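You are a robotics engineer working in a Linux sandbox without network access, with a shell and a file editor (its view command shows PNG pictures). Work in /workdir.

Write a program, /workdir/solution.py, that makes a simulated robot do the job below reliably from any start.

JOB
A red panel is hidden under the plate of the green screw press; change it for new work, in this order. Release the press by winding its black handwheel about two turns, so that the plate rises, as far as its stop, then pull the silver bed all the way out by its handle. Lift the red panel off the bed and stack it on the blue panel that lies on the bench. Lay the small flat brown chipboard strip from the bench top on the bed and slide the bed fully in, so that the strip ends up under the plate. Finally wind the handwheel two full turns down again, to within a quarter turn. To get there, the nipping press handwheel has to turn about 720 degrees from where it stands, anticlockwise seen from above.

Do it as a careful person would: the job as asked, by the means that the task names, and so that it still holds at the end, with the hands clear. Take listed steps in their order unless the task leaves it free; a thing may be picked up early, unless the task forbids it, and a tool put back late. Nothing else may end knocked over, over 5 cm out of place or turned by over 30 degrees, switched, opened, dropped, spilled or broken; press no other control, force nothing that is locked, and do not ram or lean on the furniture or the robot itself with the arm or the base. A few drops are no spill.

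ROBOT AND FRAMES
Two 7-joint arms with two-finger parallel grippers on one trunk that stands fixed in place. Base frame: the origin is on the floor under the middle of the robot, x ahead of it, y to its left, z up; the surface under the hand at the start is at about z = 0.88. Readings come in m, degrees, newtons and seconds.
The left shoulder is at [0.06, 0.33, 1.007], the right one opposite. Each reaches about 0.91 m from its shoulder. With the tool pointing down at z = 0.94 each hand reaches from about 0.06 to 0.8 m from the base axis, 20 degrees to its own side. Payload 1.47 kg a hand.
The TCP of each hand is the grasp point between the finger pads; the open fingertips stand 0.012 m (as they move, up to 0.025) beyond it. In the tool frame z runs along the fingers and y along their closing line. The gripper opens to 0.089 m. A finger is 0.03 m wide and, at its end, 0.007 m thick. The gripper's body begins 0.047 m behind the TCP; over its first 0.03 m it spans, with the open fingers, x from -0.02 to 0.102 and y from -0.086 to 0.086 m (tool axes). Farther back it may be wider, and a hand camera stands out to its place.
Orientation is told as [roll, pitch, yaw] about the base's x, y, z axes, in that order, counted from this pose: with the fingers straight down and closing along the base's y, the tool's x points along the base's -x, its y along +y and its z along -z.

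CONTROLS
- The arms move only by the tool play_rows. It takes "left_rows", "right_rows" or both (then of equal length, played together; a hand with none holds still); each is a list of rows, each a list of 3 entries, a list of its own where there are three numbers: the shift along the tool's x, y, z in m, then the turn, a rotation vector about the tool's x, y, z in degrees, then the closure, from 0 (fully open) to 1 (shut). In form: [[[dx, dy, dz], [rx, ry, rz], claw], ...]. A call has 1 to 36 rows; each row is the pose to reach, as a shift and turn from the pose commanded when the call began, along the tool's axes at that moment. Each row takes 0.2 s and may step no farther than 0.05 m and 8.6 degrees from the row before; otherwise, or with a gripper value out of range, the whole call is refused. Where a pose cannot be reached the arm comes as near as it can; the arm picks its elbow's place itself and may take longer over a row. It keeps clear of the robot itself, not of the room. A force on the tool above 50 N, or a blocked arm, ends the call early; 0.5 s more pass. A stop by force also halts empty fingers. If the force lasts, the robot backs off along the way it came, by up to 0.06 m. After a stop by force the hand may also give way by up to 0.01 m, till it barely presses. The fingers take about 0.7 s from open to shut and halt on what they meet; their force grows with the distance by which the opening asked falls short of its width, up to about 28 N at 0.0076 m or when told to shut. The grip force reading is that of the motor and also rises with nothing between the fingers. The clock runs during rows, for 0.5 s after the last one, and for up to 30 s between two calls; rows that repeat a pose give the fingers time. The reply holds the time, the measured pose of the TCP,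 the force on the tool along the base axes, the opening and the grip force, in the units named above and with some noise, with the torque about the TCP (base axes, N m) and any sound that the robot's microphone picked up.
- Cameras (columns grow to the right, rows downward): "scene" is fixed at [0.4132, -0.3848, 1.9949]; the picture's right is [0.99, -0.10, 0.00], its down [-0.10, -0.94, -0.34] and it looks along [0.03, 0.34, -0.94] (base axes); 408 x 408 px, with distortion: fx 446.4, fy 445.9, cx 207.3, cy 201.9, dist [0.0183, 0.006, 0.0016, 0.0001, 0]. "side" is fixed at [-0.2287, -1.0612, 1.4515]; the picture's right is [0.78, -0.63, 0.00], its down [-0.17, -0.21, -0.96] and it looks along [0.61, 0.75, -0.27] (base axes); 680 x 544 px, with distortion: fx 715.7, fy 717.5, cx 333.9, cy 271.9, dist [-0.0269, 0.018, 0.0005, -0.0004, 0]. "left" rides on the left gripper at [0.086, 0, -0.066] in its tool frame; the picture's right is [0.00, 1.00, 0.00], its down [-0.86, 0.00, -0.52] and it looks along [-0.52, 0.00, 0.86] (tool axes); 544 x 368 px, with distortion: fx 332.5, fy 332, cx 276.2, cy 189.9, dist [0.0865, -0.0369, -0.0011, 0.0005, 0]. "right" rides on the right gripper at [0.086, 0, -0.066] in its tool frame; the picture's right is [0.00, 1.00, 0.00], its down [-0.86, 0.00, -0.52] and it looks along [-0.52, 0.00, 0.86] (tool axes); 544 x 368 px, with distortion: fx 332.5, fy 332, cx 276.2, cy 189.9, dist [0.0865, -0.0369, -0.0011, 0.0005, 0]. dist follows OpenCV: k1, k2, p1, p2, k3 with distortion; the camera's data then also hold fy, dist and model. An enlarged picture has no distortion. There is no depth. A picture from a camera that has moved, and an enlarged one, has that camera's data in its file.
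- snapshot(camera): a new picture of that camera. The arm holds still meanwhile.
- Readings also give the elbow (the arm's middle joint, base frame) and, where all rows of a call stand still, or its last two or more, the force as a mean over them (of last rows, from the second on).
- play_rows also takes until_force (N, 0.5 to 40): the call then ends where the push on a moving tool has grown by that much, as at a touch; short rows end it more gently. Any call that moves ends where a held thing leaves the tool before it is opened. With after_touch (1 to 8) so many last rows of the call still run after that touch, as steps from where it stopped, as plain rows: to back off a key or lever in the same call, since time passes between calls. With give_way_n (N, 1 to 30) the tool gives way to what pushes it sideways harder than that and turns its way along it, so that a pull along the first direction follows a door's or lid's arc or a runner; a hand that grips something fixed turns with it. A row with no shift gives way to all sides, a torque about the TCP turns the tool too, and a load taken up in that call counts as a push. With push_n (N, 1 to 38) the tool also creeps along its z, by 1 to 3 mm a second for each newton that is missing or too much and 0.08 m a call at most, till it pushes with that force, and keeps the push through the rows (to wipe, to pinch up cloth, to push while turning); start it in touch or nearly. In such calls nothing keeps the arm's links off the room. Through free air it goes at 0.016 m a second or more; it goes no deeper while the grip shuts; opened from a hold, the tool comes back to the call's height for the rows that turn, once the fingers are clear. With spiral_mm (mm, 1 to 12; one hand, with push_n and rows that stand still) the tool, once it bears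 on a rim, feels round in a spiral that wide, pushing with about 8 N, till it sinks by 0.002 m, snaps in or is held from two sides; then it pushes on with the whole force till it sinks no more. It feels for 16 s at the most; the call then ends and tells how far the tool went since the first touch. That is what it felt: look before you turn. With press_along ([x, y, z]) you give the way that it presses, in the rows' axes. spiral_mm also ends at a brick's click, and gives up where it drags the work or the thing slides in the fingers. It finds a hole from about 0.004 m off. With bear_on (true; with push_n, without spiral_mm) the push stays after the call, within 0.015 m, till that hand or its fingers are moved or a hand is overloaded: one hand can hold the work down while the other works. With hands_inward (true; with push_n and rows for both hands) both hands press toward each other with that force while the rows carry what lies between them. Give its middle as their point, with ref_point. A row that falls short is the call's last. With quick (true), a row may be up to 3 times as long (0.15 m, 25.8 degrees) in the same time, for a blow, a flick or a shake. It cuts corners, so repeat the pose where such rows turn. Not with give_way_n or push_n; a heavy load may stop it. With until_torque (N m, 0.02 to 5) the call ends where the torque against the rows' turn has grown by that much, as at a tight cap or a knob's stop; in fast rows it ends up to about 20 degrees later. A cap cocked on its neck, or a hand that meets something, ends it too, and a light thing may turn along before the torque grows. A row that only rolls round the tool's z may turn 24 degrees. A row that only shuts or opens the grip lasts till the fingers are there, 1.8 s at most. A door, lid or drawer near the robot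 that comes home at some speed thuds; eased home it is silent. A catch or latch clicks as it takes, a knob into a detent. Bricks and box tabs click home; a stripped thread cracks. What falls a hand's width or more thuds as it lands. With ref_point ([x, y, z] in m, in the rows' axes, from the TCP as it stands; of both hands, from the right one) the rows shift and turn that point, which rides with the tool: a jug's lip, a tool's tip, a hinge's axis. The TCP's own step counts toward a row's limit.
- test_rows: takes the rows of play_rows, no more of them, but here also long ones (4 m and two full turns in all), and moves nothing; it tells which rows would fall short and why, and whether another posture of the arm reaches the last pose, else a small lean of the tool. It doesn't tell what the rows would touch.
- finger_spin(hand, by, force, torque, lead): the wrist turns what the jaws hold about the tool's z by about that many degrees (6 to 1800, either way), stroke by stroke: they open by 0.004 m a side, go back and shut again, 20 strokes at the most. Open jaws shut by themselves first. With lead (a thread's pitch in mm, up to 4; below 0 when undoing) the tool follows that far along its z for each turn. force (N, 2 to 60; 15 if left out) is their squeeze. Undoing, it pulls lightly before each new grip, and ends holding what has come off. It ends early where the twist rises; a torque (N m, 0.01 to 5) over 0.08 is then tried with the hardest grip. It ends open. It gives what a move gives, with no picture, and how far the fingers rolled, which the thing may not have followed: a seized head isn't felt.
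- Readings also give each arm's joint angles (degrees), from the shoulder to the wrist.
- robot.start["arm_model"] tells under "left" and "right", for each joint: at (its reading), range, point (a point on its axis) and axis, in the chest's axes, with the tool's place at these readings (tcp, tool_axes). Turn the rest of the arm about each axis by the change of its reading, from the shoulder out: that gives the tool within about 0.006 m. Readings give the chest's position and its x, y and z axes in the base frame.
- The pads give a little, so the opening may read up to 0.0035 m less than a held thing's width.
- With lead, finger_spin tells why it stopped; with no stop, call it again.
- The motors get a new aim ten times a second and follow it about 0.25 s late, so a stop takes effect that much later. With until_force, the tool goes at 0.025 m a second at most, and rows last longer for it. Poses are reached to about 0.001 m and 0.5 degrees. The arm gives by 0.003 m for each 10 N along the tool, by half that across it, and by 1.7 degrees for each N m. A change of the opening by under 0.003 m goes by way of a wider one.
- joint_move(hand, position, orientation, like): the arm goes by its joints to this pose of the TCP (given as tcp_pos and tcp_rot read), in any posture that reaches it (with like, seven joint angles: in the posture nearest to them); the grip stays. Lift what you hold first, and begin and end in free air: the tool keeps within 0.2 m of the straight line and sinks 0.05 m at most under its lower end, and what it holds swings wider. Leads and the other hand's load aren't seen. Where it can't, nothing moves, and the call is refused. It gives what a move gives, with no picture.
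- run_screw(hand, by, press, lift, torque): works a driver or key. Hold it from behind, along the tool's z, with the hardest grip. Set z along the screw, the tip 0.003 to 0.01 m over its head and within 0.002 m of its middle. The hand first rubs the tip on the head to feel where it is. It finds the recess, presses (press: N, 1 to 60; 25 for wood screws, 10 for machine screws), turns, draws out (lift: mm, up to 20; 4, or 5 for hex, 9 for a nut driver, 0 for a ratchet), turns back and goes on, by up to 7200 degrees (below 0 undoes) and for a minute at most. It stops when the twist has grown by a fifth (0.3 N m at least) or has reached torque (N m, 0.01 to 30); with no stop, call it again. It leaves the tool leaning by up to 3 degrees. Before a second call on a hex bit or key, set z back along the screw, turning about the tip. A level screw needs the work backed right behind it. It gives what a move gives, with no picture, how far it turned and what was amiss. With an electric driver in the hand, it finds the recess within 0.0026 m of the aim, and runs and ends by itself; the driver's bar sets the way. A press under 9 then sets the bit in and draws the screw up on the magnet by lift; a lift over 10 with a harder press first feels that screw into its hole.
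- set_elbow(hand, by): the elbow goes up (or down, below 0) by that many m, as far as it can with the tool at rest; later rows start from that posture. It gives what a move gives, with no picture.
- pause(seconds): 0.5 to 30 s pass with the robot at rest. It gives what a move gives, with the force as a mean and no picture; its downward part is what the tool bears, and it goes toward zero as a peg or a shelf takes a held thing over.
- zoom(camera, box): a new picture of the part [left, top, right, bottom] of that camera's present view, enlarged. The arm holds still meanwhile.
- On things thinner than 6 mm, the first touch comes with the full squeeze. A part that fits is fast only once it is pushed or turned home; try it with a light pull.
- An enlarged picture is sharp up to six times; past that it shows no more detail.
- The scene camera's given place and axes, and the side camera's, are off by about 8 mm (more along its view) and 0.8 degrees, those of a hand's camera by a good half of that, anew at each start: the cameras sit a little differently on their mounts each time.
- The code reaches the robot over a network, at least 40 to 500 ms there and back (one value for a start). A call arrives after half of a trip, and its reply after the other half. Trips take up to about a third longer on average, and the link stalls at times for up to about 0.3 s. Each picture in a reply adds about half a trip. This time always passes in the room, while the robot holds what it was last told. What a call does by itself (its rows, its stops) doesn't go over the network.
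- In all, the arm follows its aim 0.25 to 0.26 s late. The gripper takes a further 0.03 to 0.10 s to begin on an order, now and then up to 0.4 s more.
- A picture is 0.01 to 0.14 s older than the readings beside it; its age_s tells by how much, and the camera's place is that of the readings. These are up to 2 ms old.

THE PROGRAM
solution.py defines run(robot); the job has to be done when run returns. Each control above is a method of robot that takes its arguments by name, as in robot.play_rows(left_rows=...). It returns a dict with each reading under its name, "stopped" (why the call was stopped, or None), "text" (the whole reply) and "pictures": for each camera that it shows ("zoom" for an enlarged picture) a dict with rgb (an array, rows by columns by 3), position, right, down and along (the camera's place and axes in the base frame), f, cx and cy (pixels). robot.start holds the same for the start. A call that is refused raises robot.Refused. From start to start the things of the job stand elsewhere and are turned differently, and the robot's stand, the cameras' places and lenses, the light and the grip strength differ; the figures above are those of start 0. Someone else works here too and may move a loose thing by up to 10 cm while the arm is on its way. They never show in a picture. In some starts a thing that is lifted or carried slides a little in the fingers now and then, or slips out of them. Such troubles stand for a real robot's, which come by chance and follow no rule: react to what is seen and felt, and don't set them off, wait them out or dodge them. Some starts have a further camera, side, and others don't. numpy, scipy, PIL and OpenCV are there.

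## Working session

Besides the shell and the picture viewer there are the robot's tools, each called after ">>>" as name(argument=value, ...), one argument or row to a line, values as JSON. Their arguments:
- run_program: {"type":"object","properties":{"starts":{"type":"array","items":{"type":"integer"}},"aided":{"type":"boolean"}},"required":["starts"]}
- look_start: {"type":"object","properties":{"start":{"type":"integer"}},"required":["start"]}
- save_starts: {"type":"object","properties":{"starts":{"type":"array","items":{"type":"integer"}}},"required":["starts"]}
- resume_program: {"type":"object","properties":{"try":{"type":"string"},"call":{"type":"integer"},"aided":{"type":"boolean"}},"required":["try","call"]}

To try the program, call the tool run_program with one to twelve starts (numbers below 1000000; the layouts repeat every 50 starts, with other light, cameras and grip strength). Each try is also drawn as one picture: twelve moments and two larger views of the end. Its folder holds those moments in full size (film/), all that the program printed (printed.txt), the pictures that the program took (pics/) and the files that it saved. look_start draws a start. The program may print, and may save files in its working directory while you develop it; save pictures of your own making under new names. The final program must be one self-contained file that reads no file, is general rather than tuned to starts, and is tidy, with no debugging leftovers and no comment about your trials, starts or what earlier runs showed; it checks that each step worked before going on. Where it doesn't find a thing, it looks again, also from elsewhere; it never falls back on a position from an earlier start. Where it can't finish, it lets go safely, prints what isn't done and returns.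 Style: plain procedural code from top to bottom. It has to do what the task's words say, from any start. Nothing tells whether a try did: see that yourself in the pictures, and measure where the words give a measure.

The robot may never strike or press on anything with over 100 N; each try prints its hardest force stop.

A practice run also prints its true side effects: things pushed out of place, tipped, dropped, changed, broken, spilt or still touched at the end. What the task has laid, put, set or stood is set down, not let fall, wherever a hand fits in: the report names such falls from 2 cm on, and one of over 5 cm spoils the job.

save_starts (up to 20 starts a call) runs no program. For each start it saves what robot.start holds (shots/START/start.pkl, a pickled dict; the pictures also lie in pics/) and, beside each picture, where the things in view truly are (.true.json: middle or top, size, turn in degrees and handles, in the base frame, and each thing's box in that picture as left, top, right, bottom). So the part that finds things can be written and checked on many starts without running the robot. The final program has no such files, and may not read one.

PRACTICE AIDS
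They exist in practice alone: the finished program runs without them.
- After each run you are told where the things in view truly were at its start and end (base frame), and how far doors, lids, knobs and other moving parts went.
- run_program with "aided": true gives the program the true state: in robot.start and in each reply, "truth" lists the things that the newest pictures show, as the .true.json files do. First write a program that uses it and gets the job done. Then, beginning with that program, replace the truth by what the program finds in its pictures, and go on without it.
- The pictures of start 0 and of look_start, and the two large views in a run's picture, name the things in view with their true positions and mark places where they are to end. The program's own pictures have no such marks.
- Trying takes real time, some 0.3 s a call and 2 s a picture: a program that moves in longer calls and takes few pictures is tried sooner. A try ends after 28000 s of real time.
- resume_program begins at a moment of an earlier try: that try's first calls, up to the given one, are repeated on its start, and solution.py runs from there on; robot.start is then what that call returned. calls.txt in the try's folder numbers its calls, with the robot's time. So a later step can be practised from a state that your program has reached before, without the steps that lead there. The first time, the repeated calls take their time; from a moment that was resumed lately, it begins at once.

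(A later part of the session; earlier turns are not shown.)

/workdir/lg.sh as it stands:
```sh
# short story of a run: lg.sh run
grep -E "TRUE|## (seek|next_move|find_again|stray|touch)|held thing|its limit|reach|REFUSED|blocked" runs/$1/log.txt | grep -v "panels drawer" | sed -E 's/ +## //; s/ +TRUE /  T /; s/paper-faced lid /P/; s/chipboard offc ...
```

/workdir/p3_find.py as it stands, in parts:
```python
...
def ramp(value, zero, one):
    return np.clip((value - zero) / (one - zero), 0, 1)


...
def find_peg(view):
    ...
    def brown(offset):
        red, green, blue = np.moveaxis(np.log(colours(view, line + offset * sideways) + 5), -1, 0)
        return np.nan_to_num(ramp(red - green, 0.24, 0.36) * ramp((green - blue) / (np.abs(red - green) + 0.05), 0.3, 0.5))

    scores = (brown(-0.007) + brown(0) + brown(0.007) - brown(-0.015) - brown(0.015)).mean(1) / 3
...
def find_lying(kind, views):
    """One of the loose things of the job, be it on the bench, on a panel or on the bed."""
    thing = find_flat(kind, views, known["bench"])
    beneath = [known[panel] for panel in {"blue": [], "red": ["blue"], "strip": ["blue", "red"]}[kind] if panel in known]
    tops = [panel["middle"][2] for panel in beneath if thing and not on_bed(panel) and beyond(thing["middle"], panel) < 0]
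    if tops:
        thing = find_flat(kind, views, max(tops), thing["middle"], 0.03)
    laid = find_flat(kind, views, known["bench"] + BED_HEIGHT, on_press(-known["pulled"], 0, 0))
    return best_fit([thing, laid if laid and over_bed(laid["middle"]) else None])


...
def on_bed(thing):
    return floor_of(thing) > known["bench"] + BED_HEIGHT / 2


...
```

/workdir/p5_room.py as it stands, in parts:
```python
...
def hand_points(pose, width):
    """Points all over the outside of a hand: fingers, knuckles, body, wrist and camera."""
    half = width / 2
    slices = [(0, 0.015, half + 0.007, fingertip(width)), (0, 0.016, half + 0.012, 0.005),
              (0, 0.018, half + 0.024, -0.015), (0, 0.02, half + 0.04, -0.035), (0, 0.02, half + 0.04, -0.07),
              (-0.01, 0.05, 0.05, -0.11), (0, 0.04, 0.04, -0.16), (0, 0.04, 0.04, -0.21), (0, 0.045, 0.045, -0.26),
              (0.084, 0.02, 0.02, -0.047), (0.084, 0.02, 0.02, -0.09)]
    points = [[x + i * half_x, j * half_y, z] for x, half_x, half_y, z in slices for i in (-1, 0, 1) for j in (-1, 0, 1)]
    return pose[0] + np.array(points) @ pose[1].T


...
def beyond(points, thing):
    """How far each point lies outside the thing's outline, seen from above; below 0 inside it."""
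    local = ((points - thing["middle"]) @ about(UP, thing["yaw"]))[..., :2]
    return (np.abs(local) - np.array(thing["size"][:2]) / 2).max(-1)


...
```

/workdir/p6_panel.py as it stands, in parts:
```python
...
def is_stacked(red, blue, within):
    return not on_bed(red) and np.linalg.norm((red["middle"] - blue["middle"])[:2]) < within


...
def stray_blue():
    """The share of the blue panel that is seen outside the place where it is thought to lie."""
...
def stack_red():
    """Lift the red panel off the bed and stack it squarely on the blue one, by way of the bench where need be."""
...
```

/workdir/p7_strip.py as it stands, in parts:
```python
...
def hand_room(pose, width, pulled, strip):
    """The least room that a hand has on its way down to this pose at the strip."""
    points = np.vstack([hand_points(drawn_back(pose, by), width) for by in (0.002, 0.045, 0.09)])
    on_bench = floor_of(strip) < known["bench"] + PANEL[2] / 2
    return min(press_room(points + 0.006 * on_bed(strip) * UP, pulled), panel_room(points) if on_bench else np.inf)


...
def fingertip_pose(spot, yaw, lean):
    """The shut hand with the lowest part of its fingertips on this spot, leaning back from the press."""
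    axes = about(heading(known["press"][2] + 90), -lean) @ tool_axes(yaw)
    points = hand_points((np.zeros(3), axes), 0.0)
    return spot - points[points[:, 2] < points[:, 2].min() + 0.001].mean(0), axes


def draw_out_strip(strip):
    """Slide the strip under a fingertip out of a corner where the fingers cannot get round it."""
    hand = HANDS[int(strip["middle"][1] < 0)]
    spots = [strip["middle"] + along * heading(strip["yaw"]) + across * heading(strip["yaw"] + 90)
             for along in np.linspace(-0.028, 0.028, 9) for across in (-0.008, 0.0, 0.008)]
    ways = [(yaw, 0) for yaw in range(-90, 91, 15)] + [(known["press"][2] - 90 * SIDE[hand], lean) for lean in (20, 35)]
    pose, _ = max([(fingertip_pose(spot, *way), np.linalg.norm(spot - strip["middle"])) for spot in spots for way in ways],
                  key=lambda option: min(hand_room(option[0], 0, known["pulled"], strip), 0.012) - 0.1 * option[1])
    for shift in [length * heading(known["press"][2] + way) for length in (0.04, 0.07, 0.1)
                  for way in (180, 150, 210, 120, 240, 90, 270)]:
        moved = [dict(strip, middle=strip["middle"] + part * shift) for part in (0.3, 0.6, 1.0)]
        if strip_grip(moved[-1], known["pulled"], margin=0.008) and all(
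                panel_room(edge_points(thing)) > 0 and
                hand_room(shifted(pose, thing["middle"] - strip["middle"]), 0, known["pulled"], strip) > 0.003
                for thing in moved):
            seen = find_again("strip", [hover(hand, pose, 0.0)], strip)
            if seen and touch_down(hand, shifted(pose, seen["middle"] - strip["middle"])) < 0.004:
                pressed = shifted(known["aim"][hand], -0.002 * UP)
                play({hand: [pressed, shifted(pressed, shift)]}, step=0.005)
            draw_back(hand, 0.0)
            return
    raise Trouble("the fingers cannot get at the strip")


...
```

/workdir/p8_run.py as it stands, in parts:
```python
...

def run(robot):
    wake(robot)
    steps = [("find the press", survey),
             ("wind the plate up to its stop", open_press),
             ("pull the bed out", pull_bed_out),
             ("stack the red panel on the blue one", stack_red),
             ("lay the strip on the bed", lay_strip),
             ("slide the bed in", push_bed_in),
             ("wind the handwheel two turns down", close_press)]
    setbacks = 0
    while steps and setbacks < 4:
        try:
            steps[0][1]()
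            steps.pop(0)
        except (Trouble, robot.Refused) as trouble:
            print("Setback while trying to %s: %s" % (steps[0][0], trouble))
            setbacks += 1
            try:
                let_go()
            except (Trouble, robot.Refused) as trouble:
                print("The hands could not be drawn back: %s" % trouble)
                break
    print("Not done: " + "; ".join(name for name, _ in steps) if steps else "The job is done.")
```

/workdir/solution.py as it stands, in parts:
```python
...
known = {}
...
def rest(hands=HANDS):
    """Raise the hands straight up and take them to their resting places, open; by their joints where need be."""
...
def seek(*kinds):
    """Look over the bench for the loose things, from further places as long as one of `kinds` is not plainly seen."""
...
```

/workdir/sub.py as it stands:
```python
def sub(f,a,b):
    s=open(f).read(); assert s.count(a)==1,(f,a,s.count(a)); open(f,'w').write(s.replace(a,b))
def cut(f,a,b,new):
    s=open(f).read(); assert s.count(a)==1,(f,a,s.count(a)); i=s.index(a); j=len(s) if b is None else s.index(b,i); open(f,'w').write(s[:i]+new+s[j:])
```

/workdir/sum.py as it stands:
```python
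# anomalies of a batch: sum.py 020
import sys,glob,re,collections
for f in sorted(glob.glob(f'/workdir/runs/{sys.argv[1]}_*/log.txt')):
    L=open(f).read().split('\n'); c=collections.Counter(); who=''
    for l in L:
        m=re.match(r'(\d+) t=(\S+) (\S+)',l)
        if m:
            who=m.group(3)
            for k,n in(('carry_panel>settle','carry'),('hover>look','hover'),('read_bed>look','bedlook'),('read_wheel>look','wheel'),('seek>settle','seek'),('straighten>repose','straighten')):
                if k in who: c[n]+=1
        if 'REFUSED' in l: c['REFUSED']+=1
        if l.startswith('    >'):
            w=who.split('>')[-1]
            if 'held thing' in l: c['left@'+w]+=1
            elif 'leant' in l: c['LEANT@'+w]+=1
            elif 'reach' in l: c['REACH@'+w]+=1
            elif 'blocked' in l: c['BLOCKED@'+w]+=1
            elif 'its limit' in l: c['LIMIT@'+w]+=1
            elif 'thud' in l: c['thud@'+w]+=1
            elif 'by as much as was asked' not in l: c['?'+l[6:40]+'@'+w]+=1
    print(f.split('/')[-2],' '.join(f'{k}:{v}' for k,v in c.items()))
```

```bash
cd /workdir && cat p[0-9]_*.py > v/final_try.py && awk 'length>120 {print FILENAME":"FNR": "length}' p[0-9]_*.py; python3 -m pyflakes v/final_try.py 2>&1 | head; python3 - <<'EOF'
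import re,ast
s=open('/workdir/v/final_try.py').read()
t=ast.parse(s)
names=[n.name for n in t.body if isinstance(n,(ast.FunctionDef,ast.ClassDef))]
for n in t.body:
    if isinstance(n,ast.Assign):
        for x in ast.walk(n.targets[0]):
            if isinstance(x,ast.Name): names.append(x.id)
for n in names:
    c=len(re.findall(r'\b'+n+r'\b',s))
    if c<2: print('unused',n)
import collections
print([k for k,v in collections.Counter(names).items() if v>1])
# unused args / locals
for f in ast.walk(t):
    if isinstance(f,ast.FunctionDef):
        loads={x.id for x in ast.walk(f) if isinstance(x,ast.Name) and isinstance(x.ctx,ast.Load)}
        stores={x.id for x in ast.walk(f) if isinstance(x,ast.Name) and isinstance(x.ctx,ast.Store)}|{a.arg for a in f.args.args}
        u=stores-loads-{'_'}
        if u: print(f.name,u)
print(sorted(set(re.findall(r'known\["([a-z_ ]+)"\]',s))))
print(re.findall(r'\n{2,}# ---.*',s))
EOF
```

```text
p3_find.py:101: 123
p3_find.py:208: 121
p3_find.py:209: 122
p5_room.py:16: 121
p7_strip.py:133: 123
python3.13: No module named pyflakes
[]
['aim', 'arm_model', 'balance', 'bare_room', 'bench', 'blue', 'chest', 'mount', 'open at', 'peg', 'press', 'pulled', 'reply', 'robot', 'views', 'width', 'wound']
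['\n\n\n# ---------------------------------------------------------------- geometry', '\n\n\n# ---------------------------------------------------------------- arm model', '\n\n\n# ---------------------------------------------------------------- moving', '\n\n\n# ---------------------------------------------------------------- cameras', '\n\n\n# ---------------------------------------------------------------- finding things', '\n\n\n# ---------------------------------------------------------------- first look', '\n\n\n# ---------------------------------------------------------------- the handwheel', '\n\n\n# ---------------------------------------------------------------- the bed', '\n\n\n# ---------------------------------------------------------------- room for the hands', '\n\n# ---------------------------------------------------------------- the red panel, carried between two hands', '\n\n\n# ---------------------------------------------------------------- the chipboard strip', '\n\n\n# ---------------------------------------------------------------- the job']
```

```bash
cd /workdir && python3 - <<'EOF'
from sub import *
sub('p3_find.py','''        return np.nan_to_num(ramp(red - green, 0.24, 0.36) * ramp((green - blue) / (np.abs(red - green) + 0.05), 0.3, 0.5))
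''','''        yellowness = (green - blue) / (np.abs(red - green) + 0.05)
        return np.nan_to_num(ramp(red - green, 0.24, 0.36) * ramp(yellowness, 0.3, 0.5))
''')
sub('p3_find.py','''    beneath = [known[panel] for panel in {"blue": [], "red": ["blue"], "strip": ["blue", "red"]}[kind] if panel in known]
    tops = [panel["middle"][2] for panel in beneath if thing and not on_bed(panel) and beyond(thing["middle"], panel) < 0]
''','''    beneath = {"blue": [], "red": ["blue"], "strip": ["blue", "red"]}[kind]
    tops = [panel["middle"][2] for panel in map(known.get, beneath)
            if thing and panel and not on_bed(panel) and beyond(thing["middle"], panel) < 0]
''')
sub('p5_room.py','''    points = [[x + i * half_x, j * half_y, z] for x, half_x, half_y, z in slices for i in (-1, 0, 1) for j in (-1, 0, 1)]
''','''    points = [[x + i * half_x, j * half_y, z]
              for x, half_x, half_y, z in slices for i in (-1, 0, 1) for j in (-1, 0, 1)]
''')
sub('p7_strip.py','''    pose, _ = max([(fingertip_pose(spot, *way), np.linalg.norm(spot - strip["middle"])) for spot in spots for way in ways],
                  key=lambda option: min(hand_room(option[0], 0, known["pulled"], strip), 0.012) - 0.1 * option[1])
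''','''    options = [(fingertip_pose(spot, *way), np.linalg.norm(spot - strip["middle"])) for spot in spots for way in ways]
    pose, _ = max(options,
                  key=lambda option: min(hand_room(option[0], 0, known["pulled"], strip), 0.012) - 0.1 * option[1])
''')
s=open('p6_panel.py').read(); open('p6_panel.py','w').write('\n'+s)
sub('p8_run.py','''def run(robot):
''','''def check_stack():
    """Look at the stack once more, and put it right where it has been shifted meanwhile."""
    red = seek("red")["red"]
    if red is None or not is_stacked(red, known["blue"], 0.02) or stray_blue() > 0.2:
        stack_red()
    rest()


def run(robot):
''')
sub('p8_run.py','''             ("wind the handwheel two turns down", close_press)]
''','''             ("wind the handwheel two turns down", close_press),
             ("see that the red panel is still on the blue one", check_stack)]
''')
sub('p8_run.py','''        except (Trouble, robot.Refused) as trouble:
            print("Setback''','''        except (Trouble, robot.Refused, ValueError) as trouble:
            print("Setback''')
EOF
awk 'length>120 {print FILENAME":"FNR": "length}' p[0-9]_*.py; sh build.sh; grep -n "^# ---" -B3 solution.py | grep -c '^[0-9]*-$'
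```

```text
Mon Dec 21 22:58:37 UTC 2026
25
```

>>> run_program(
  starts=[74,76,77,78,79,100,101,103,105,108,109,110],
  aided=true,
)

```text
start 74: the program ran to its end; ended at 431 s after 192 calls; force stops 0; side effects: none; picture: runs/025_start74/film.png
truly, at the start (base frame, m): nipping press handwheel middle [0.783, -0.03, 1.146], turned to 719.6 degrees (shut 0.0, open 1080.0); nipping press bed middle [0.757, -0.03, 0.917], slid to 0.0 (shut 0.0, open 0.15); paper-faced lid panel middle [0.464, -0.245, 0.885], turned -113.0 degrees; chipboard offcut middle [0.392, 0.218, 0.882], turned -42.0 degrees
truly, at the end (base frame, m): nipping press handwheel middle [0.783, -0.031, 1.146], turned to 717.5 degrees (shut 0.0, open 1080.0); nipping press bed middle [0.757, -0.03, 0.917], slid to -0.0 (shut 0.0, open 0.15); paper-faced lid panel middle [0.466, -0.245, 0.895], turned -114.0 degrees; paper-faced lid panel middle [0.464, -0.245, 0.885], turned -113.0 degrees; chipboard offcut middle [0.797, -0.03, 0.925], turned 0.0 degrees; foil press switch middle [0.733, 0.335, 1.108], turned to -8.0 degrees (shut -8.0, open 8.0); foil press dial middle [0.728, 0.412, 1.108], turned to -60.0 degrees (shut -60.0, open 60.0); foil press lever middle [0.83, 0.283, 1.26], turned to -0.0 degrees (shut 0.0, open 60.0); hot foil head middle [0.795, 0.374, 1.008], slid to -0.0 (shut 0.0, open 0.04); sanding block middle [0.67, -0.47, 0.895], turned 0.0 degrees
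truly, parts that move: nipping press handwheel turns from 0 (shut) to 1080 (open) degrees: 719.6 at the start, -0 to 719.6 on the way, 717.5 at the end; nipping press bed slides from 0 (shut) to 150 (open) mm: 0 at the start, 0 to 150 on the way, -0 at the end; foil press switch turns from -8 (shut) to 8 (open) degrees: -8 at the start, -8 to -8 on the way, -8 at the end; foil press dial turns from -60 (shut) to 60 (open) degrees: -60 at the start, -60 to -60 on the way, -60 at the end; foil press lever turns from 0 (shut) to 60 (open) degrees: -0 at the start, -0 to -0 on the way, -0 at the end; hot foil head slides from 0 (shut) to 40 (open) mm: -0 at the start, -0 to -0 on the way, -0 at the end; panels drawer slides from 0 (shut) to 340 (open) mm: 0 at the start, 0 to 0 on the way, 0 at the end; nipping press platen slides from 0 (shut) to 27 (open) mm: 18 at the start, 0 to 18 on the way, 17.9 at the end
The job is done.

start 76: the program ran to its end; ended at 537 s after 233 calls; force stops 0; side effects: none; picture: runs/025_start76/film.png
truly, at the start (base frame, m): nipping press handwheel middle [0.733, 0.02, 1.146], turned to 719.6 degrees (shut 0.0, open 1080.0); nipping press bed middle [0.707, 0.02, 0.917], slid to 0.0 (shut 0.0, open 0.15); paper-faced lid panel middle [0.745, 0.02, 0.927], turned -90.0 degrees; paper-faced lid panel middle [0.476, 0.03, 0.885], turned 161.0 degrees; chipboard offcut middle [0.423, 0.383, 0.882], turned -2.0 degrees
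truly, at the end (base frame, m): nipping press handwheel middle [0.733, 0.02, 1.146], turned to 719.9 degrees (shut 0.0, open 1080.0); nipping press bed middle [0.707, 0.02, 0.917], slid to -0.0 (shut 0.0, open 0.15); paper-faced lid panel middle [0.476, 0.03, 0.895], turned -19.0 degrees; paper-faced lid panel middle [0.476, 0.03, 0.885], turned 161.0 degrees; chipboard offcut middle [0.744, 0.02, 0.925], turned 0.0 degrees; foil press switch middle [0.683, 0.385, 1.108], turned to -8.0 degrees (shut -8.0, open 8.0); foil press dial middle [0.678, 0.462, 1.108], turned to -60.0 degrees (shut -60.0, open 60.0); foil press lever middle [0.78, 0.333, 1.26], turned to -0.0 degrees (shut 0.0, open 60.0); paper-faced lid panel middle [0.595, 0.24, 0.885], turned 0.0 degrees; sanding block middle [0.62, -0.42, 0.895], turned 0.0 degrees; hot foil head middle [0.745, 0.424, 1.008], slid to -0.0 (shut 0.0, open 0.04); paste brush middle [0.68, -0.335, 0.888], turned 0.0 degrees; empty tape core middle [0.595, -0.53, 0.889], turned -90.0 degrees; foil press bed middle [0.707, 0.43, 0.917], slid to 0.0 (shut 0.0, open 0.15)
truly, parts that move: nipping press handwheel turns from 0 (shut) to 1080 (open) degrees: 719.6 at the start, -0 to 719.9 on the way, 719.9 at the end; nipping press bed slides from 0 (shut) to 150 (open) mm: 0 at the start, 0 to 150 on the way, -0 at the end; foil press switch turns from -8 (shut) to 8 (open) degrees: -8 at the start, -8 to -8 on the way, -8 at the end; foil press dial turns from -60 (shut) to 60 (open) degrees: -60 at the start, -60 to -60 on the way, -60 at the end; foil press lever turns from 0 (shut) to 60 (open) degrees: -0 at the start, -0 to -0 on the way, -0 at the end; hot foil head slides from 0 (shut) to 40 (open) mm: -0 at the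 start, -0 to -0 on the way, -0 at the end; foil press bed slides from 0 (shut) to 150 (open) mm: 0 at the start, 0 to 0 on the way, 0 at the end; nipping press platen slides from 0 (shut) to 27 (open) mm: 18 at the start, 0 to 18 on the way, 18 at the end
The job is done.

start 77: the program ran to its end; ended at 566 s after 268 calls; force stops 0; side effects: none; picture: runs/025_start77/film.png
truly, at the start (base frame, m): nipping press handwheel middle [0.733, -0.03, 1.146], turned to 719.6 degrees (shut 0.0, open 1080.0); nipping press bed middle [0.707, -0.03, 0.917], slid to 0.0 (shut 0.0, open 0.15); paper-faced lid panel middle [0.745, -0.03, 0.927], turned -90.0 degrees; paper-faced lid panel middle [0.508, -0.114, 0.885], turned -87.0 degrees; chipboard offcut middle [0.315, 0.387, 0.882], turned -110.0 degrees
truly, at the end (base frame, m): nipping press handwheel middle [0.733, -0.03, 1.146], turned to 718.5 degrees (shut 0.0, open 1080.0); nipping press bed middle [0.707, -0.03, 0.917], slid to 0.0 (shut 0.0, open 0.15); paper-faced lid panel middle [0.508, -0.115, 0.895], turned -87.0 degrees; paper-faced lid panel middle [0.508, -0.114, 0.885], turned -86.0 degrees; chipboard offcut middle [0.747, -0.03, 0.925], turned -180.0 degrees; foil press switch middle [0.683, 0.335, 1.108], turned to -8.0 degrees (shut -8.0, open 8.0); foil press dial middle [0.678, 0.412, 1.108], turned to -60.0 degrees (shut -60.0, open 60.0); foil press lever middle [0.78, 0.283, 1.26], turned to -0.0 degrees (shut 0.0, open 60.0); hot foil head middle [0.745, 0.374, 1.008], slid to -0.0 (shut 0.0, open 0.04); paper-faced lid panel middle [0.621, 0.19, 0.885], turned 0.0 degrees; sanding block middle [0.62, -0.47, 0.895], turned 0.0 degrees; foil press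 bed middle [0.707, 0.38, 0.917], slid to 0.0 (shut 0.0, open 0.15); paste brush middle [0.68, -0.385, 0.888], turned 0.0 degrees
truly, parts that move: nipping press handwheel turns from 0 (shut) to 1080 (open) degrees: 719.6 at the start, 0 to 719.6 on the way, 718.5 at the end; nipping press bed slides from 0 (shut) to 150 (open) mm: 0 at the start, 0 to 150 on the way, 0 at the end; foil press switch turns from -8 (shut) to 8 (open) degrees: -8 at the start, -8 to -8 on the way, -8 at the end; foil press dial turns from -60 (shut) to 60 (open) degrees: -60 at the start, -60 to -60 on the way, -60 at the end; foil press lever turns from 0 (shut) to 60 (open) degrees: -0 at the start, -0 to -0 on the way, -0 at the end; hot foil head slides from 0 (shut) to 40 (open) mm: -0 at the start, -0 to -0 on the way, -0 at the end; foil press bed slides from 0 (shut) to 150 (open) mm: 0 at the start, 0 to 0 on the way, 0 at the end; nipping press platen slides from 0 (shut) to 27 (open) mm: 18 at the start, 0 to 18 on the way, 18 at the end
The job is done.

start 78: the program ran to its end; ended at 600 s after 248 calls; force stops 0; side effects: none; picture: runs/025_start78/film.png
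truly, at the start (base frame, m): nipping press handwheel middle [0.733, -0.03, 1.146], turned to 719.6 degrees (shut 0.0, open 1080.0); nipping press bed middle [0.707, -0.03, 0.917], slid to 0.0 (shut 0.0, open 0.15); paper-faced lid panel middle [0.333, -0.161, 0.885], turned -114.0 degrees; chipboard offcut middle [0.349, 0.369, 0.882], turned -22.0 degrees
truly, at the end (base frame, m): nipping press handwheel middle [0.733, -0.031, 1.146], turned to 716.9 degrees (shut 0.0, open 1080.0); nipping press bed middle [0.707, -0.03, 0.917], slid to -0.0 (shut 0.0, open 0.15); paper-faced lid panel middle [0.332, -0.162, 0.895], turned -115.0 degrees; paper-faced lid panel middle [0.333, -0.161, 0.885], turned -114.0 degrees; chipboard offcut middle [0.748, -0.031, 0.925], turned 0.0 degrees; foil press switch middle [0.683, 0.335, 1.108], turned to -8.0 degrees (shut -8.0, open 8.0); foil press dial middle [0.678, 0.412, 1.108], turned to -60.0 degrees (shut -60.0, open 60.0); foil press lever middle [0.78, 0.283, 1.26], turned to -0.0 degrees (shut 0.0, open 60.0); hot foil head middle [0.745, 0.374, 1.008], slid to -0.0 (shut 0.0, open 0.04); paper-faced lid panel middle [0.625, 0.19, 0.885], turned 0.0 degrees; sanding block middle [0.62, -0.47, 0.895], turned 0.0 degrees; foil press bed middle [0.707, 0.38, 0.917], slid to 0.0 (shut 0.0, open 0.15); paste brush middle [0.68, -0.385, 0.888], turned 0.0 degrees
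truly, parts that move: nipping press handwheel turns from 0 (shut) to 1080 (open) degrees: 719.6 at the start, 0.2 to 719.6 on the way, 716.9 at the end; nipping press bed slides from 0 (shut) to 150 (open) mm: 0 at the start, 0 to 150 on the way, -0 at the end; foil press switch turns from -8 (shut) to 8 (open) degrees: -8 at the start, -8 to -8 on the way, -8 at the end; foil press dial turns from -60 (shut) to 60 (open) degrees: -60 at the start, -60 to -60 on the way, -60 at the end; foil press lever turns from 0 (shut) to 60 (open) degrees: -0 at the start, -0 to -0 on the way, -0 at the end; hot foil head slides from 0 (shut) to 40 (open) mm: -0 at the start, -0 to -0 on the way, -0 at the end; foil press bed slides from 0 (shut) to 150 (open) mm: 0 at the start, 0 to 0 on the way, 0 at the end; nipping press platen slides from 0 (shut) to 27 (open) mm: 18 at the start, 0 to 18 on the way, 17.9 at the end
The job is done.

start 79: the program ran to its end; ended at 462 s after 190 calls; force stops 0; side effects: none; picture: runs/025_start79/film.png
truly, at the start (base frame, m): nipping press handwheel middle [0.733, -0.03, 1.146], turned to 719.6 degrees (shut 0.0, open 1080.0); nipping press bed middle [0.707, -0.03, 0.917], slid to 0.0 (shut 0.0, open 0.15); paper-faced lid panel middle [0.745, -0.03, 0.927], turned -90.0 degrees; paper-faced lid panel middle [0.352, -0.28, 0.885], turned 77.0 degrees; chipboard offcut middle [0.297, 0.347, 0.882], turned 133.0 degrees
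truly, at the end (base frame, m): nipping press handwheel middle [0.733, -0.031, 1.146], turned to 717.8 degrees (shut 0.0, open 1080.0); nipping press bed middle [0.707, -0.03, 0.917], slid to -0.0 (shut 0.0, open 0.15); paper-faced lid panel middle [0.355, -0.28, 0.895], turned -104.0 degrees; paper-faced lid panel middle [0.352, -0.28, 0.885], turned 77.0 degrees; chipboard offcut middle [0.745, -0.029, 0.925], turned -180.0 degrees; foil press switch middle [0.683, 0.335, 1.108], turned to -8.0 degrees (shut -8.0, open 8.0); foil press dial middle [0.678, 0.412, 1.108], turned to -60.0 degrees (shut -60.0, open 60.0); foil press lever middle [0.78, 0.283, 1.26], turned to -0.0 degrees (shut 0.0, open 60.0); paper-faced lid panel middle [0.574, 0.19, 0.885], turned 0.0 degrees; hot foil head middle [0.745, 0.374, 1.008], slid to -0.0 (shut 0.0, open 0.04); sanding block middle [0.62, -0.47, 0.895], turned 0.0 degrees; foil press bed middle [0.707, 0.38, 0.917], slid to 0.0 (shut 0.0, open 0.15); paste brush middle [0.68, -0.385, 0.888], turned 0.0 degrees
truly, parts that move: nipping press handwheel turns from 0 (shut) to 1080 (open) degrees: 719.6 at the start, 0 to 719.6 on the way, 717.8 at the end; nipping press bed slides from 0 (shut) to 150 (open) mm: 0 at the start, 0 to 150 on the way, -0 at the end; foil press switch turns from -8 (shut) to 8 (open) degrees: -8 at the start, -8 to -8 on the way, -8 at the end; foil press dial turns from -60 (shut) to 60 (open) degrees: -60 at the start, -60 to -60 on the way, -60 at the end; foil press lever turns from 0 (shut) to 60 (open) degrees: -0 at the start, -0 to -0 on the way, -0 at the end; hot foil head slides from 0 (shut) to 40 (open) mm: -0 at the start, -0 to -0 on the way, -0 at the end; foil press bed slides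 from 0 (shut) to 150 (open) mm: 0 at the start, 0 to 0 on the way, 0 at the end; nipping press platen slides from 0 (shut) to 27 (open) mm: 18 at the start, 0 to 18 on the way, 17.9 at the end
The job is done.

start 100: the program ran to its end; ended at 530 s after 227 calls; force stops 0; side effects: none; picture: runs/025_start100/film.png
truly, at the start (base frame, m): nipping press handwheel middle [0.783, 0.02, 1.146], turned to 719.6 degrees (shut 0.0, open 1080.0); nipping press bed middle [0.757, 0.02, 0.917], slid to 0.0 (shut 0.0, open 0.15); paper-faced lid panel middle [0.795, 0.02, 0.927], turned -90.0 degrees; paper-faced lid panel middle [0.372, -0.268, 0.885], turned -29.0 degrees; chipboard offcut middle [0.561, 0.107, 0.882], turned 32.0 degrees
truly, at the end (base frame, m): nipping press handwheel middle [0.783, 0.018, 1.146], turned to 713.0 degrees (shut 0.0, open 1080.0); nipping press bed middle [0.757, 0.02, 0.917], slid to -0.0 (shut 0.0, open 0.15); paper-faced lid panel middle [0.373, -0.268, 0.895], turned 151.0 degrees; paper-faced lid panel middle [0.372, -0.268, 0.885], turned -29.0 degrees; chipboard offcut middle [0.794, 0.019, 0.925], turned 0.0 degrees; foil press switch middle [0.733, 0.385, 1.108], turned to -8.0 degrees (shut -8.0, open 8.0); foil press dial middle [0.728, 0.462, 1.108], turned to -60.0 degrees (shut -60.0, open 60.0); foil press lever middle [0.83, 0.333, 1.26], turned to -0.0 degrees (shut 0.0, open 60.0); sanding block middle [0.67, -0.42, 0.895], turned 0.0 degrees; hot foil head middle [0.795, 0.424, 1.008], slid to -0.0 (shut 0.0, open 0.04)
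truly, parts that move: nipping press handwheel turns from 0 (shut) to 1080 (open) degrees: 719.6 at the start, -0 to 719.6 on the way, 713 at the end; nipping press bed slides from 0 (shut) to 150 (open) mm: 0 at the start, 0 to 150 on the way, -0 at the end; foil press switch turns from -8 (shut) to 8 (open) degrees: -8 at the start, -8 to -8 on the way, -8 at the end; foil press dial turns from -60 (shut) to 60 (open) degrees: -60 at the start, -60 to -60 on the way, -60 at the end; foil press lever turns from 0 (shut) to 60 (open) degrees: -0 at the start, -0 to -0 on the way, -0 at the end; hot foil head slides from 0 (shut) to 40 (open) mm: -0 at the start, -0 to -0 on the way, -0 at the end; panels drawer slides from 0 (shut) to 340 (open) mm: 0 at the start, 0 to 0 on the way, 0 at the end; nipping press platen slides from 0 (shut) to 27 (open) mm: 18 at the start, 0 to 18 on the way, 17.8 at the end
The job is done.

start 101: the program ran to its end; ended at 418 s after 192 calls; force stops 0; side effects: none; picture: runs/025_start101/film.png
truly, at the start (base frame, m): nipping press handwheel middle [0.733, 0.02, 1.146], turned to 719.6 degrees (shut 0.0, open 1080.0); nipping press bed middle [0.707, 0.02, 0.917], slid to 0.0 (shut 0.0, open 0.15); paper-faced lid panel middle [0.745, 0.02, 0.927], turned -90.0 degrees; paper-faced lid panel middle [0.411, -0.272, 0.885], turned -123.0 degrees; chipboard offcut middle [0.471, 0.141, 0.882], turned -169.0 degrees
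truly, at the end (base frame, m): nipping press handwheel middle [0.733, 0.02, 1.146], turned to 719.6 degrees (shut 0.0, open 1080.0); nipping press bed middle [0.707, 0.02, 0.917], slid to 0.0 (shut 0.0, open 0.15); paper-faced lid panel middle [0.412, -0.273, 0.895], turned -123.0 degrees; paper-faced lid panel middle [0.411, -0.272, 0.885], turned -123.0 degrees; chipboard offcut middle [0.747, 0.02, 0.925], turned -180.0 degrees; foil press switch middle [0.683, 0.385, 1.108], turned to -8.0 degrees (shut -8.0, open 8.0); foil press dial middle [0.678, 0.462, 1.108], turned to -60.0 degrees (shut -60.0, open 60.0); foil press lever middle [0.78, 0.333, 1.26], turned to -0.0 degrees (shut 0.0, open 60.0); sanding block middle [0.62, -0.42, 0.895], turned 0.0 degrees; hot foil head middle [0.745, 0.424, 1.008], slid to -0.0 (shut 0.0, open 0.04); paste brush middle [0.68, -0.335, 0.888], turned 0.0 degrees; foil press bed middle [0.707, 0.43, 0.917], slid to 0.0 (shut 0.0, open 0.15); empty tape core middle [0.595, -0.53, 0.889], turned -90.0 degrees
truly, parts that move: nipping press handwheel turns from 0 (shut) to 1080 (open) degrees: 719.6 at the start, -0 to 719.6 on the way, 719.6 at the end; nipping press bed slides from 0 (shut) to 150 (open) mm: 0 at the start, 0 to 150 on the way, 0 at the end; foil press switch turns from -8 (shut) to 8 (open) degrees: -8 at the start, -8 to -8 on the way, -8 at the end; foil press dial turns from -60 (shut) to 60 (open) degrees: -60 at the start, -60 to -60 on the way, -60 at the end; foil press lever turns from 0 (shut) to 60 (open) degrees: -0 at the start, -0 to -0 on the way, -0 at the end; hot foil head slides from 0 (shut) to 40 (open) mm: -0 at the start, -0 to -0 on the way, -0 at the end; foil press bed slides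 from 0 (shut) to 150 (open) mm: 0 at the start, 0 to 0 on the way, 0 at the end; nipping press platen slides from 0 (shut) to 27 (open) mm: 18 at the start, 0 to 18 on the way, 18 at the end
The job is done.

start 103: the program ran to its end; ended at 488 s after 234 calls; force stops 0; side effects: none; picture: runs/025_start103/film.png
truly, at the start (base frame, m): nipping press handwheel middle [0.733, 0.02, 1.146], turned to 719.6 degrees (shut 0.0, open 1080.0); nipping press bed middle [0.707, 0.02, 0.917], slid to 0.0 (shut 0.0, open 0.15); paper-faced lid panel middle [0.745, 0.02, 0.927], turned -90.0 degrees; paper-faced lid panel middle [0.49, -0.169, 0.885], turned 115.0 degrees; chipboard offcut middle [0.286, 0.221, 0.882], turned -86.0 degrees
truly, at the end (base frame, m): nipping press handwheel middle [0.733, 0.02, 1.146], turned to 720.9 degrees (shut 0.0, open 1080.0); nipping press bed middle [0.707, 0.02, 0.917], slid to -0.0 (shut 0.0, open 0.15); paper-faced lid panel middle [0.49, -0.171, 0.895], turned -66.0 degrees; paper-faced lid panel middle [0.49, -0.169, 0.885], turned 115.0 degrees; chipboard offcut middle [0.746, 0.02, 0.925], turned 0.0 degrees; foil press switch middle [0.683, 0.385, 1.108], turned to -8.0 degrees (shut -8.0, open 8.0); foil press dial middle [0.678, 0.462, 1.108], turned to -60.0 degrees (shut -60.0, open 60.0); foil press lever middle [0.78, 0.333, 1.26], turned to -0.0 degrees (shut 0.0, open 60.0); paper-faced lid panel middle [0.611, 0.24, 0.885], turned 0.0 degrees; sanding block middle [0.62, -0.42, 0.895], turned 0.0 degrees; hot foil head middle [0.745, 0.424, 1.008], slid to -0.0 (shut 0.0, open 0.04); paste brush middle [0.68, -0.335, 0.888], turned 0.0 degrees; foil press bed middle [0.707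, 0.43, 0.917], slid to 0.0 (shut 0.0, open 0.15); empty tape core middle [0.595, -0.53, 0.889], turned -90.0 degrees
truly, parts that move: nipping press handwheel turns from 0 (shut) to 1080 (open) degrees: 719.6 at the start, -0 to 720.9 on the way, 720.9 at the end; nipping press bed slides from 0 (shut) to 150 (open) mm: 0 at the start, 0 to 150 on the way, -0 at the end; foil press switch turns from -8 (shut) to 8 (open) degrees: -8 at the start, -8 to -8 on the way, -8 at the end; foil press dial turns from -60 (shut) to 60 (open) degrees: -60 at the start, -60 to -60 on the way, -60 at the end; foil press lever turns from 0 (shut) to 60 (open) degrees: -0 at the start, -0 to -0 on the way, -0 at the end; hot foil head slides from 0 (shut) to 40 (open) mm: -0 at the start, -0 to -0 on the way, -0 at the end; foil press bed slides from 0 (shut) to 150 (open) mm: 0 at the start, 0 to 0 on the way, 0 at the end; nipping press platen slides from 0 (shut) to 27 (open) mm: 18 at the start, 0 to 18 on the way, 18 at the end
The job is done.

start 105: the program ran to its end; ended at 625 s after 269 calls; force stops 0; side effects: none; picture: runs/025_start105/film.png
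truly, at the start (base frame, m): nipping press handwheel middle [0.783, 0.02, 1.146], turned to 719.6 degrees (shut 0.0, open 1080.0); nipping press bed middle [0.757, 0.02, 0.917], slid to 0.0 (shut 0.0, open 0.15); paper-faced lid panel middle [0.447, -0.107, 0.885], turned 166.0 degrees; chipboard offcut middle [0.396, 0.455, 0.882], turned 49.0 degrees
truly, at the end (base frame, m): nipping press handwheel middle [0.783, 0.02, 1.146], turned to 720.6 degrees (shut 0.0, open 1080.0); nipping press bed middle [0.757, 0.02, 0.917], slid to -0.0 (shut 0.0, open 0.15); paper-faced lid panel middle [0.446, -0.106, 0.895], turned 166.0 degrees; paper-faced lid panel middle [0.447, -0.107, 0.885], turned 166.0 degrees; chipboard offcut middle [0.794, 0.018, 0.925], turned 0.0 degrees; foil press switch middle [0.733, 0.385, 1.108], turned to -8.0 degrees (shut -8.0, open 8.0); foil press dial middle [0.728, 0.462, 1.108], turned to -60.0 degrees (shut -60.0, open 60.0); paper-faced lid panel middle [0.62, 0.24, 0.885], turned 0.0 degrees; foil press lever middle [0.83, 0.333, 1.26], turned to -0.0 degrees (shut 0.0, open 60.0); sanding block middle [0.67, -0.42, 0.895], turned 0.0 degrees; hot foil head middle [0.795, 0.424, 1.008], slid to -0.0 (shut 0.0, open 0.04)
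truly, parts that move: nipping press handwheel turns from 0 (shut) to 1080 (open) degrees: 719.6 at the start, -0 to 720.6 on the way, 720.6 at the end; nipping press bed slides from 0 (shut) to 150 (open) mm: 0 at the start, 0 to 150 on the way, -0 at the end; foil press switch turns from -8 (shut) to 8 (open) degrees: -8 at the start, -8 to -8 on the way, -8 at the end; foil press dial turns from -60 (shut) to 60 (open) degrees: -60 at the start, -60 to -60 on the way, -60 at the end; foil press lever turns from 0 (shut) to 60 (open) degrees: -0 at the start, -0 to -0 on the way, -0 at the end; hot foil head slides from 0 (shut) to 40 (open) mm: -0 at the start, -0 to -0 on the way, -0 at the end; panels drawer slides from 0 (shut) to 340 (open) mm: 0 at the start, 0 to 0 on the way, 0 at the end; nipping press platen slides from 0 (shut) to 27 (open) mm: 18 at the start, 0 to 18 on the way, 18 at the end
The job is done.

start 108: the program ran to its end; ended at 577 s after 267 calls; force stops 0; side effects: none; picture: runs/025_start108/film.png
truly, at the start (base frame, m): nipping press handwheel middle [0.733, 0.02, 1.146], turned to 719.6 degrees (shut 0.0, open 1080.0); nipping press bed middle [0.707, 0.02, 0.917], slid to 0.0 (shut 0.0, open 0.15); paper-faced lid panel middle [0.745, 0.02, 0.927], turned -90.0 degrees; paper-faced lid panel middle [0.407, -0.358, 0.885], turned 136.0 degrees; chipboard offcut middle [0.567, 0.075, 0.882], turned 24.0 degrees
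truly, at the end (base frame, m): nipping press handwheel middle [0.733, 0.02, 1.146], turned to 719.7 degrees (shut 0.0, open 1080.0); nipping press bed middle [0.707, 0.02, 0.917], slid to -0.0 (shut 0.0, open 0.15); paper-faced lid panel middle [0.35, -0.409, 0.895], turned -50.0 degrees; paper-faced lid panel middle [0.349, -0.407, 0.885], turned 130.0 degrees; chipboard offcut middle [0.748, 0.02, 0.925], turned 0.0 degrees; sanding block middle [0.62, -0.42, 0.895], turned 0.0 degrees; hot foil head middle [0.745, 0.424, 1.008], slid to -0.0 (shut 0.0, open 0.04); paste brush middle [0.68, -0.335, 0.888], turned 0.0 degrees; paper-faced lid panel middle [0.679, 0.24, 0.885], turned 0.0 degrees; foil press bed middle [0.707, 0.43, 0.917], slid to 0.0 (shut 0.0, open 0.15); empty tape core middle [0.595, -0.53, 0.889], turned -90.0 degrees
truly, parts that move: nipping press handwheel turns from 0 (shut) to 1080 (open) degrees: 719.6 at the start, -0 to 719.7 on the way, 719.7 at the end; nipping press bed slides from 0 (shut) to 150 (open) mm: 0 at the start, 0 to 150 on the way, -0 at the end; foil press dial turns from -60 (shut) to 60 (open) degrees: -60 at the start, -60 to -60 on the way, -60 at the end; hot foil head slides from 0 (shut) to 40 (open) mm: -0 at the start, -0 to -0 on the way, -0 at the end; foil press bed slides from 0 (shut) to 150 (open) mm: 0 at the start, 0 to 0 on the way, 0 at the end; nipping press platen slides from 0 (shut) to 27 (open) mm: 18 at the start, 0 to 18 on the way, 18 at the end; foil press lever turns from 0 (shut) to 60 (open) degrees: -0 at the start, -0 to -0 on the way, -0 at the end; foil press switch turns from -8 (shut) to 8 (open) degrees: -8 at the start, -8 to -8 on the way, -8 at the end
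The job is done.

start 109: the program ran to its end; ended at 491 s after 207 calls; force stops 0; side effects: none; picture: runs/025_start109/film.png
truly, at the start (base frame, m): nipping press handwheel middle [0.783, 0.07, 1.146], turned to 719.6 degrees (shut 0.0, open 1080.0); nipping press bed middle [0.757, 0.07, 0.917], slid to 0.0 (shut 0.0, open 0.15); paper-faced lid panel middle [0.795, 0.07, 0.927], turned -90.0 degrees; paper-faced lid panel middle [0.371, 0.107, 0.885], turned 136.0 degrees; chipboard offcut middle [0.428, 0.332, 0.882], turned 68.0 degrees
truly, at the end (base frame, m): nipping press handwheel middle [0.783, 0.068, 1.146], turned to 713.1 degrees (shut 0.0, open 1080.0); nipping press bed middle [0.757, 0.07, 0.917], slid to -0.0 (shut 0.0, open 0.15); paper-faced lid panel middle [0.372, 0.106, 0.895], turned 136.0 degrees; paper-faced lid panel middle [0.371, 0.107, 0.885], turned 136.0 degrees; chipboard offcut middle [0.796, 0.066, 0.925], turned 0.0 degrees; foil press switch middle [0.733, 0.435, 1.108], turned to -8.0 degrees (shut -8.0, open 8.0); foil press dial middle [0.728, 0.512, 1.108], turned to -60.0 degrees (shut -60.0, open 60.0); sanding block middle [0.67, -0.37, 0.895], turned 0.0 degrees; foil press lever middle [0.83, 0.383, 1.26], turned to -0.0 degrees (shut 0.0, open 60.0); empty tape core middle [0.645, -0.48, 0.889], turned -90.0 degrees
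truly, parts that move: nipping press handwheel turns from 0 (shut) to 1080 (open) degrees: 719.6 at the start, -0 to 719.6 on the way, 713.1 at the end; nipping press bed slides from 0 (shut) to 150 (open) mm: 0 at the start, 0 to 150 on the way, -0 at the end; foil press switch turns from -8 (shut) to 8 (open) degrees: -8 at the start, -8 to -8 on the way, -8 at the end; foil press dial turns from -60 (shut) to 60 (open) degrees: -60 at the start, -60 to -60 on the way, -60 at the end; foil press lever turns from 0 (shut) to 60 (open) degrees: -0 at the start, -0 to -0 on the way, -0 at the end; panels drawer slides from 0 (shut) to 340 (open) mm: 0 at the start, 0 to 0 on the way, 0 at the end; nipping press platen slides from 0 (shut) to 27 (open) mm: 18 at the start, 0 to 18 on the way, 17.8 at the end; tape drawer slides from 0 (shut) to 340 (open) mm: 0 at the start, 0 to 0 on the way, 0 at the end
The job is done.

start 110: the program ran to its end; ended at 464 s after 216 calls; force stops 0; side effects: none; picture: runs/025_start110/film.png
truly, at the start (base frame, m): nipping press handwheel middle [0.782, -0.13, 1.146], turned to 719.6 degrees (shut 0.0, open 1080.0); nipping press bed middle [0.757, -0.13, 0.917], slid to 0.0 (shut 0.0, open 0.15); paper-faced lid panel middle [0.795, -0.13, 0.927], turned -90.0 degrees; paper-faced lid panel middle [0.53, -0.326, 0.885], turned -144.0 degrees; chipboard offcut middle [0.349, 0.221, 0.882], turned -123.0 degrees
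truly, at the end (base frame, m): nipping press handwheel middle [0.782, -0.13, 1.146], turned to 718.5 degrees (shut 0.0, open 1080.0); nipping press bed middle [0.757, -0.13, 0.917], slid to -0.0 (shut 0.0, open 0.15); paper-faced lid panel middle [0.528, -0.328, 0.895], turned 36.0 degrees; paper-faced lid panel middle [0.53, -0.326, 0.885], turned -144.0 degrees; chipboard offcut middle [0.797, -0.131, 0.925], turned 180.0 degrees; foil press dial middle [0.728, 0.312, 1.108], turned to -60.0 degrees (shut -60.0, open 60.0); foil press switch middle [0.733, 0.235, 1.108], turned to -8.0 degrees (shut -8.0, open 8.0); foil press lever middle [0.83, 0.183, 1.26], turned to -0.0 degrees (shut 0.0, open 60.0); hot foil head middle [0.795, 0.274, 1.008], slid to -0.0 (shut 0.0, open 0.04); jelly glue cube middle [0.66, 0.465, 0.896], turned -90.0 degrees; paper-faced lid panel middle [0.638, 0.09, 0.885], turned 0.0 degrees
truly, parts that move: nipping press handwheel turns from 0 (shut) to 1080 (open) degrees: 719.6 at the start, 0 to 719.6 on the way, 718.5 at the end; nipping press bed slides from 0 (shut) to 150 (open) mm: 0 at the start, 0 to 150 on the way, -0 at the end; foil press dial turns from -60 (shut) to 60 (open) degrees: -60 at the start, -60 to -60 on the way, -60 at the end; foil press switch turns from -8 (shut) to 8 (open) degrees: -8 at the start, -8 to -8 on the way, -8 at the end; foil press lever turns from 0 (shut) to 60 (open) degrees: -0 at the start, -0 to -0 on the way, -0 at the end; hot foil head slides from 0 (shut) to 40 (open) mm: -0 at the start, -0 to -0 on the way, -0 at the end; nipping press platen slides from 0 (shut) to 27 (open) mm: 18 at the start, 0 to 18 on the way, 18 at the end; foil press bed slides from 0 (shut) to 150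 (open) mm: 0 at the start, 0 to 0 on the way, 0 at the end
The job is done.
```

```bash
cd /workdir && python3 sum.py 025; cp solution.py v/good_025.py; for s in 108; do echo == $s; sh lg.sh 025_start$s | grep -E "  T |next_move|touch|held" | grep -v "wind" | cut -c1-130; done
```

```text
025_start100 straighten:1 wheel:26 seek:10 hover:2 bedlook:4 carry:2 left@wind:3
025_start101 straighten:3 wheel:27 seek:8 bedlook:4 carry:1 hover:1 left@wind:1
025_start103 straighten:1 wheel:26 left@wind:3 seek:10 bedlook:8 carry:2 hover:1 thud@slide_bed:1
025_start105 straighten:4 wheel:28 seek:16 bedlook:8 carry:2 hover:1 thud@slide_bed:1 left@wind:4
025_start108 straighten:4 wheel:27 left@wind:3 seek:16 hover:4 bedlook:4 carry:2
025_start109 straighten:1 wheel:25 seek:10 bedlook:4 carry:2 hover:1 left@wind:1
025_start110 straighten:2 wheel:27 left@wind:4 seek:9 bedlook:4 carry:2 hover:1
025_start74 straighten:3 wheel:26 left@wind:2 seek:8 bedlook:4 carry:1 hover:1
025_start76 straighten:1 wheel:27 left@wind:1 seek:10 bedlook:8 carry:2 hover:1
025_start77 straighten:3 wheel:25 left@wind:1 seek:17 bedlook:8 carry:2 hover:2 left@carry_strip:1
025_start78 straighten:3 wheel:28 left@wind:7 seek:10 bedlook:8 carry:2 hover:1
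025_start79 straighten:3 wheel:26 left@wind:2 seek:8 bedlook:4 carry:1 hover:1
== 108
  T P [0.407, -0.358, 0.885] 136.0 0
  T S [0.567, 0.075, 0.882] 24.0 0
    > stopped in row 6 (right hand): the held thing left the tool; the commanded pose is now the measured one
touch_down 0.0s -> -0.000
  T S [0.538, 0.074, 0.882] 24.0 0
touch_down 0.0s -> -0.000
touch_down 0.0s -> 0.001
  T S [0.452, 0.394, 0.882] 24.0 0
  T P [0.595, 0.02, 0.927] -90.0 0
next_move 1.7s -> {hold={span=0.160 left=20 right=20} goal={[0.407,-0.358,0.899] -44 slope=(0.000,0.000) c0.999 s0.933}}
  T P [0.41, -0.359, 0.893] -44.0 7
  T P [0.35, -0.406, 0.885] 129.0 0
next_move 1.4s -> {hold={span=0.160 left=20 right=20} goal={[0.35,-0.406,0.899] -50 slope=(0.000,0.000) c0.988 s0.582}}
  T P [0.35, -0.409, 0.895] -50.0 0
  T P [0.349, -0.407, 0.885] 130.0 0
touch_down 0.0s -> -0.000
touch_down 0.0s -> 0.005
  T S [0.598, 0.02, 0.925] 0.0 0
    > stopped in row 6 (right hand): the held thing left the tool; the commanded pose is now the measured one
    > stopped in row 6 (right hand): the held thing left the tool; the commanded pose is now the measured one
```

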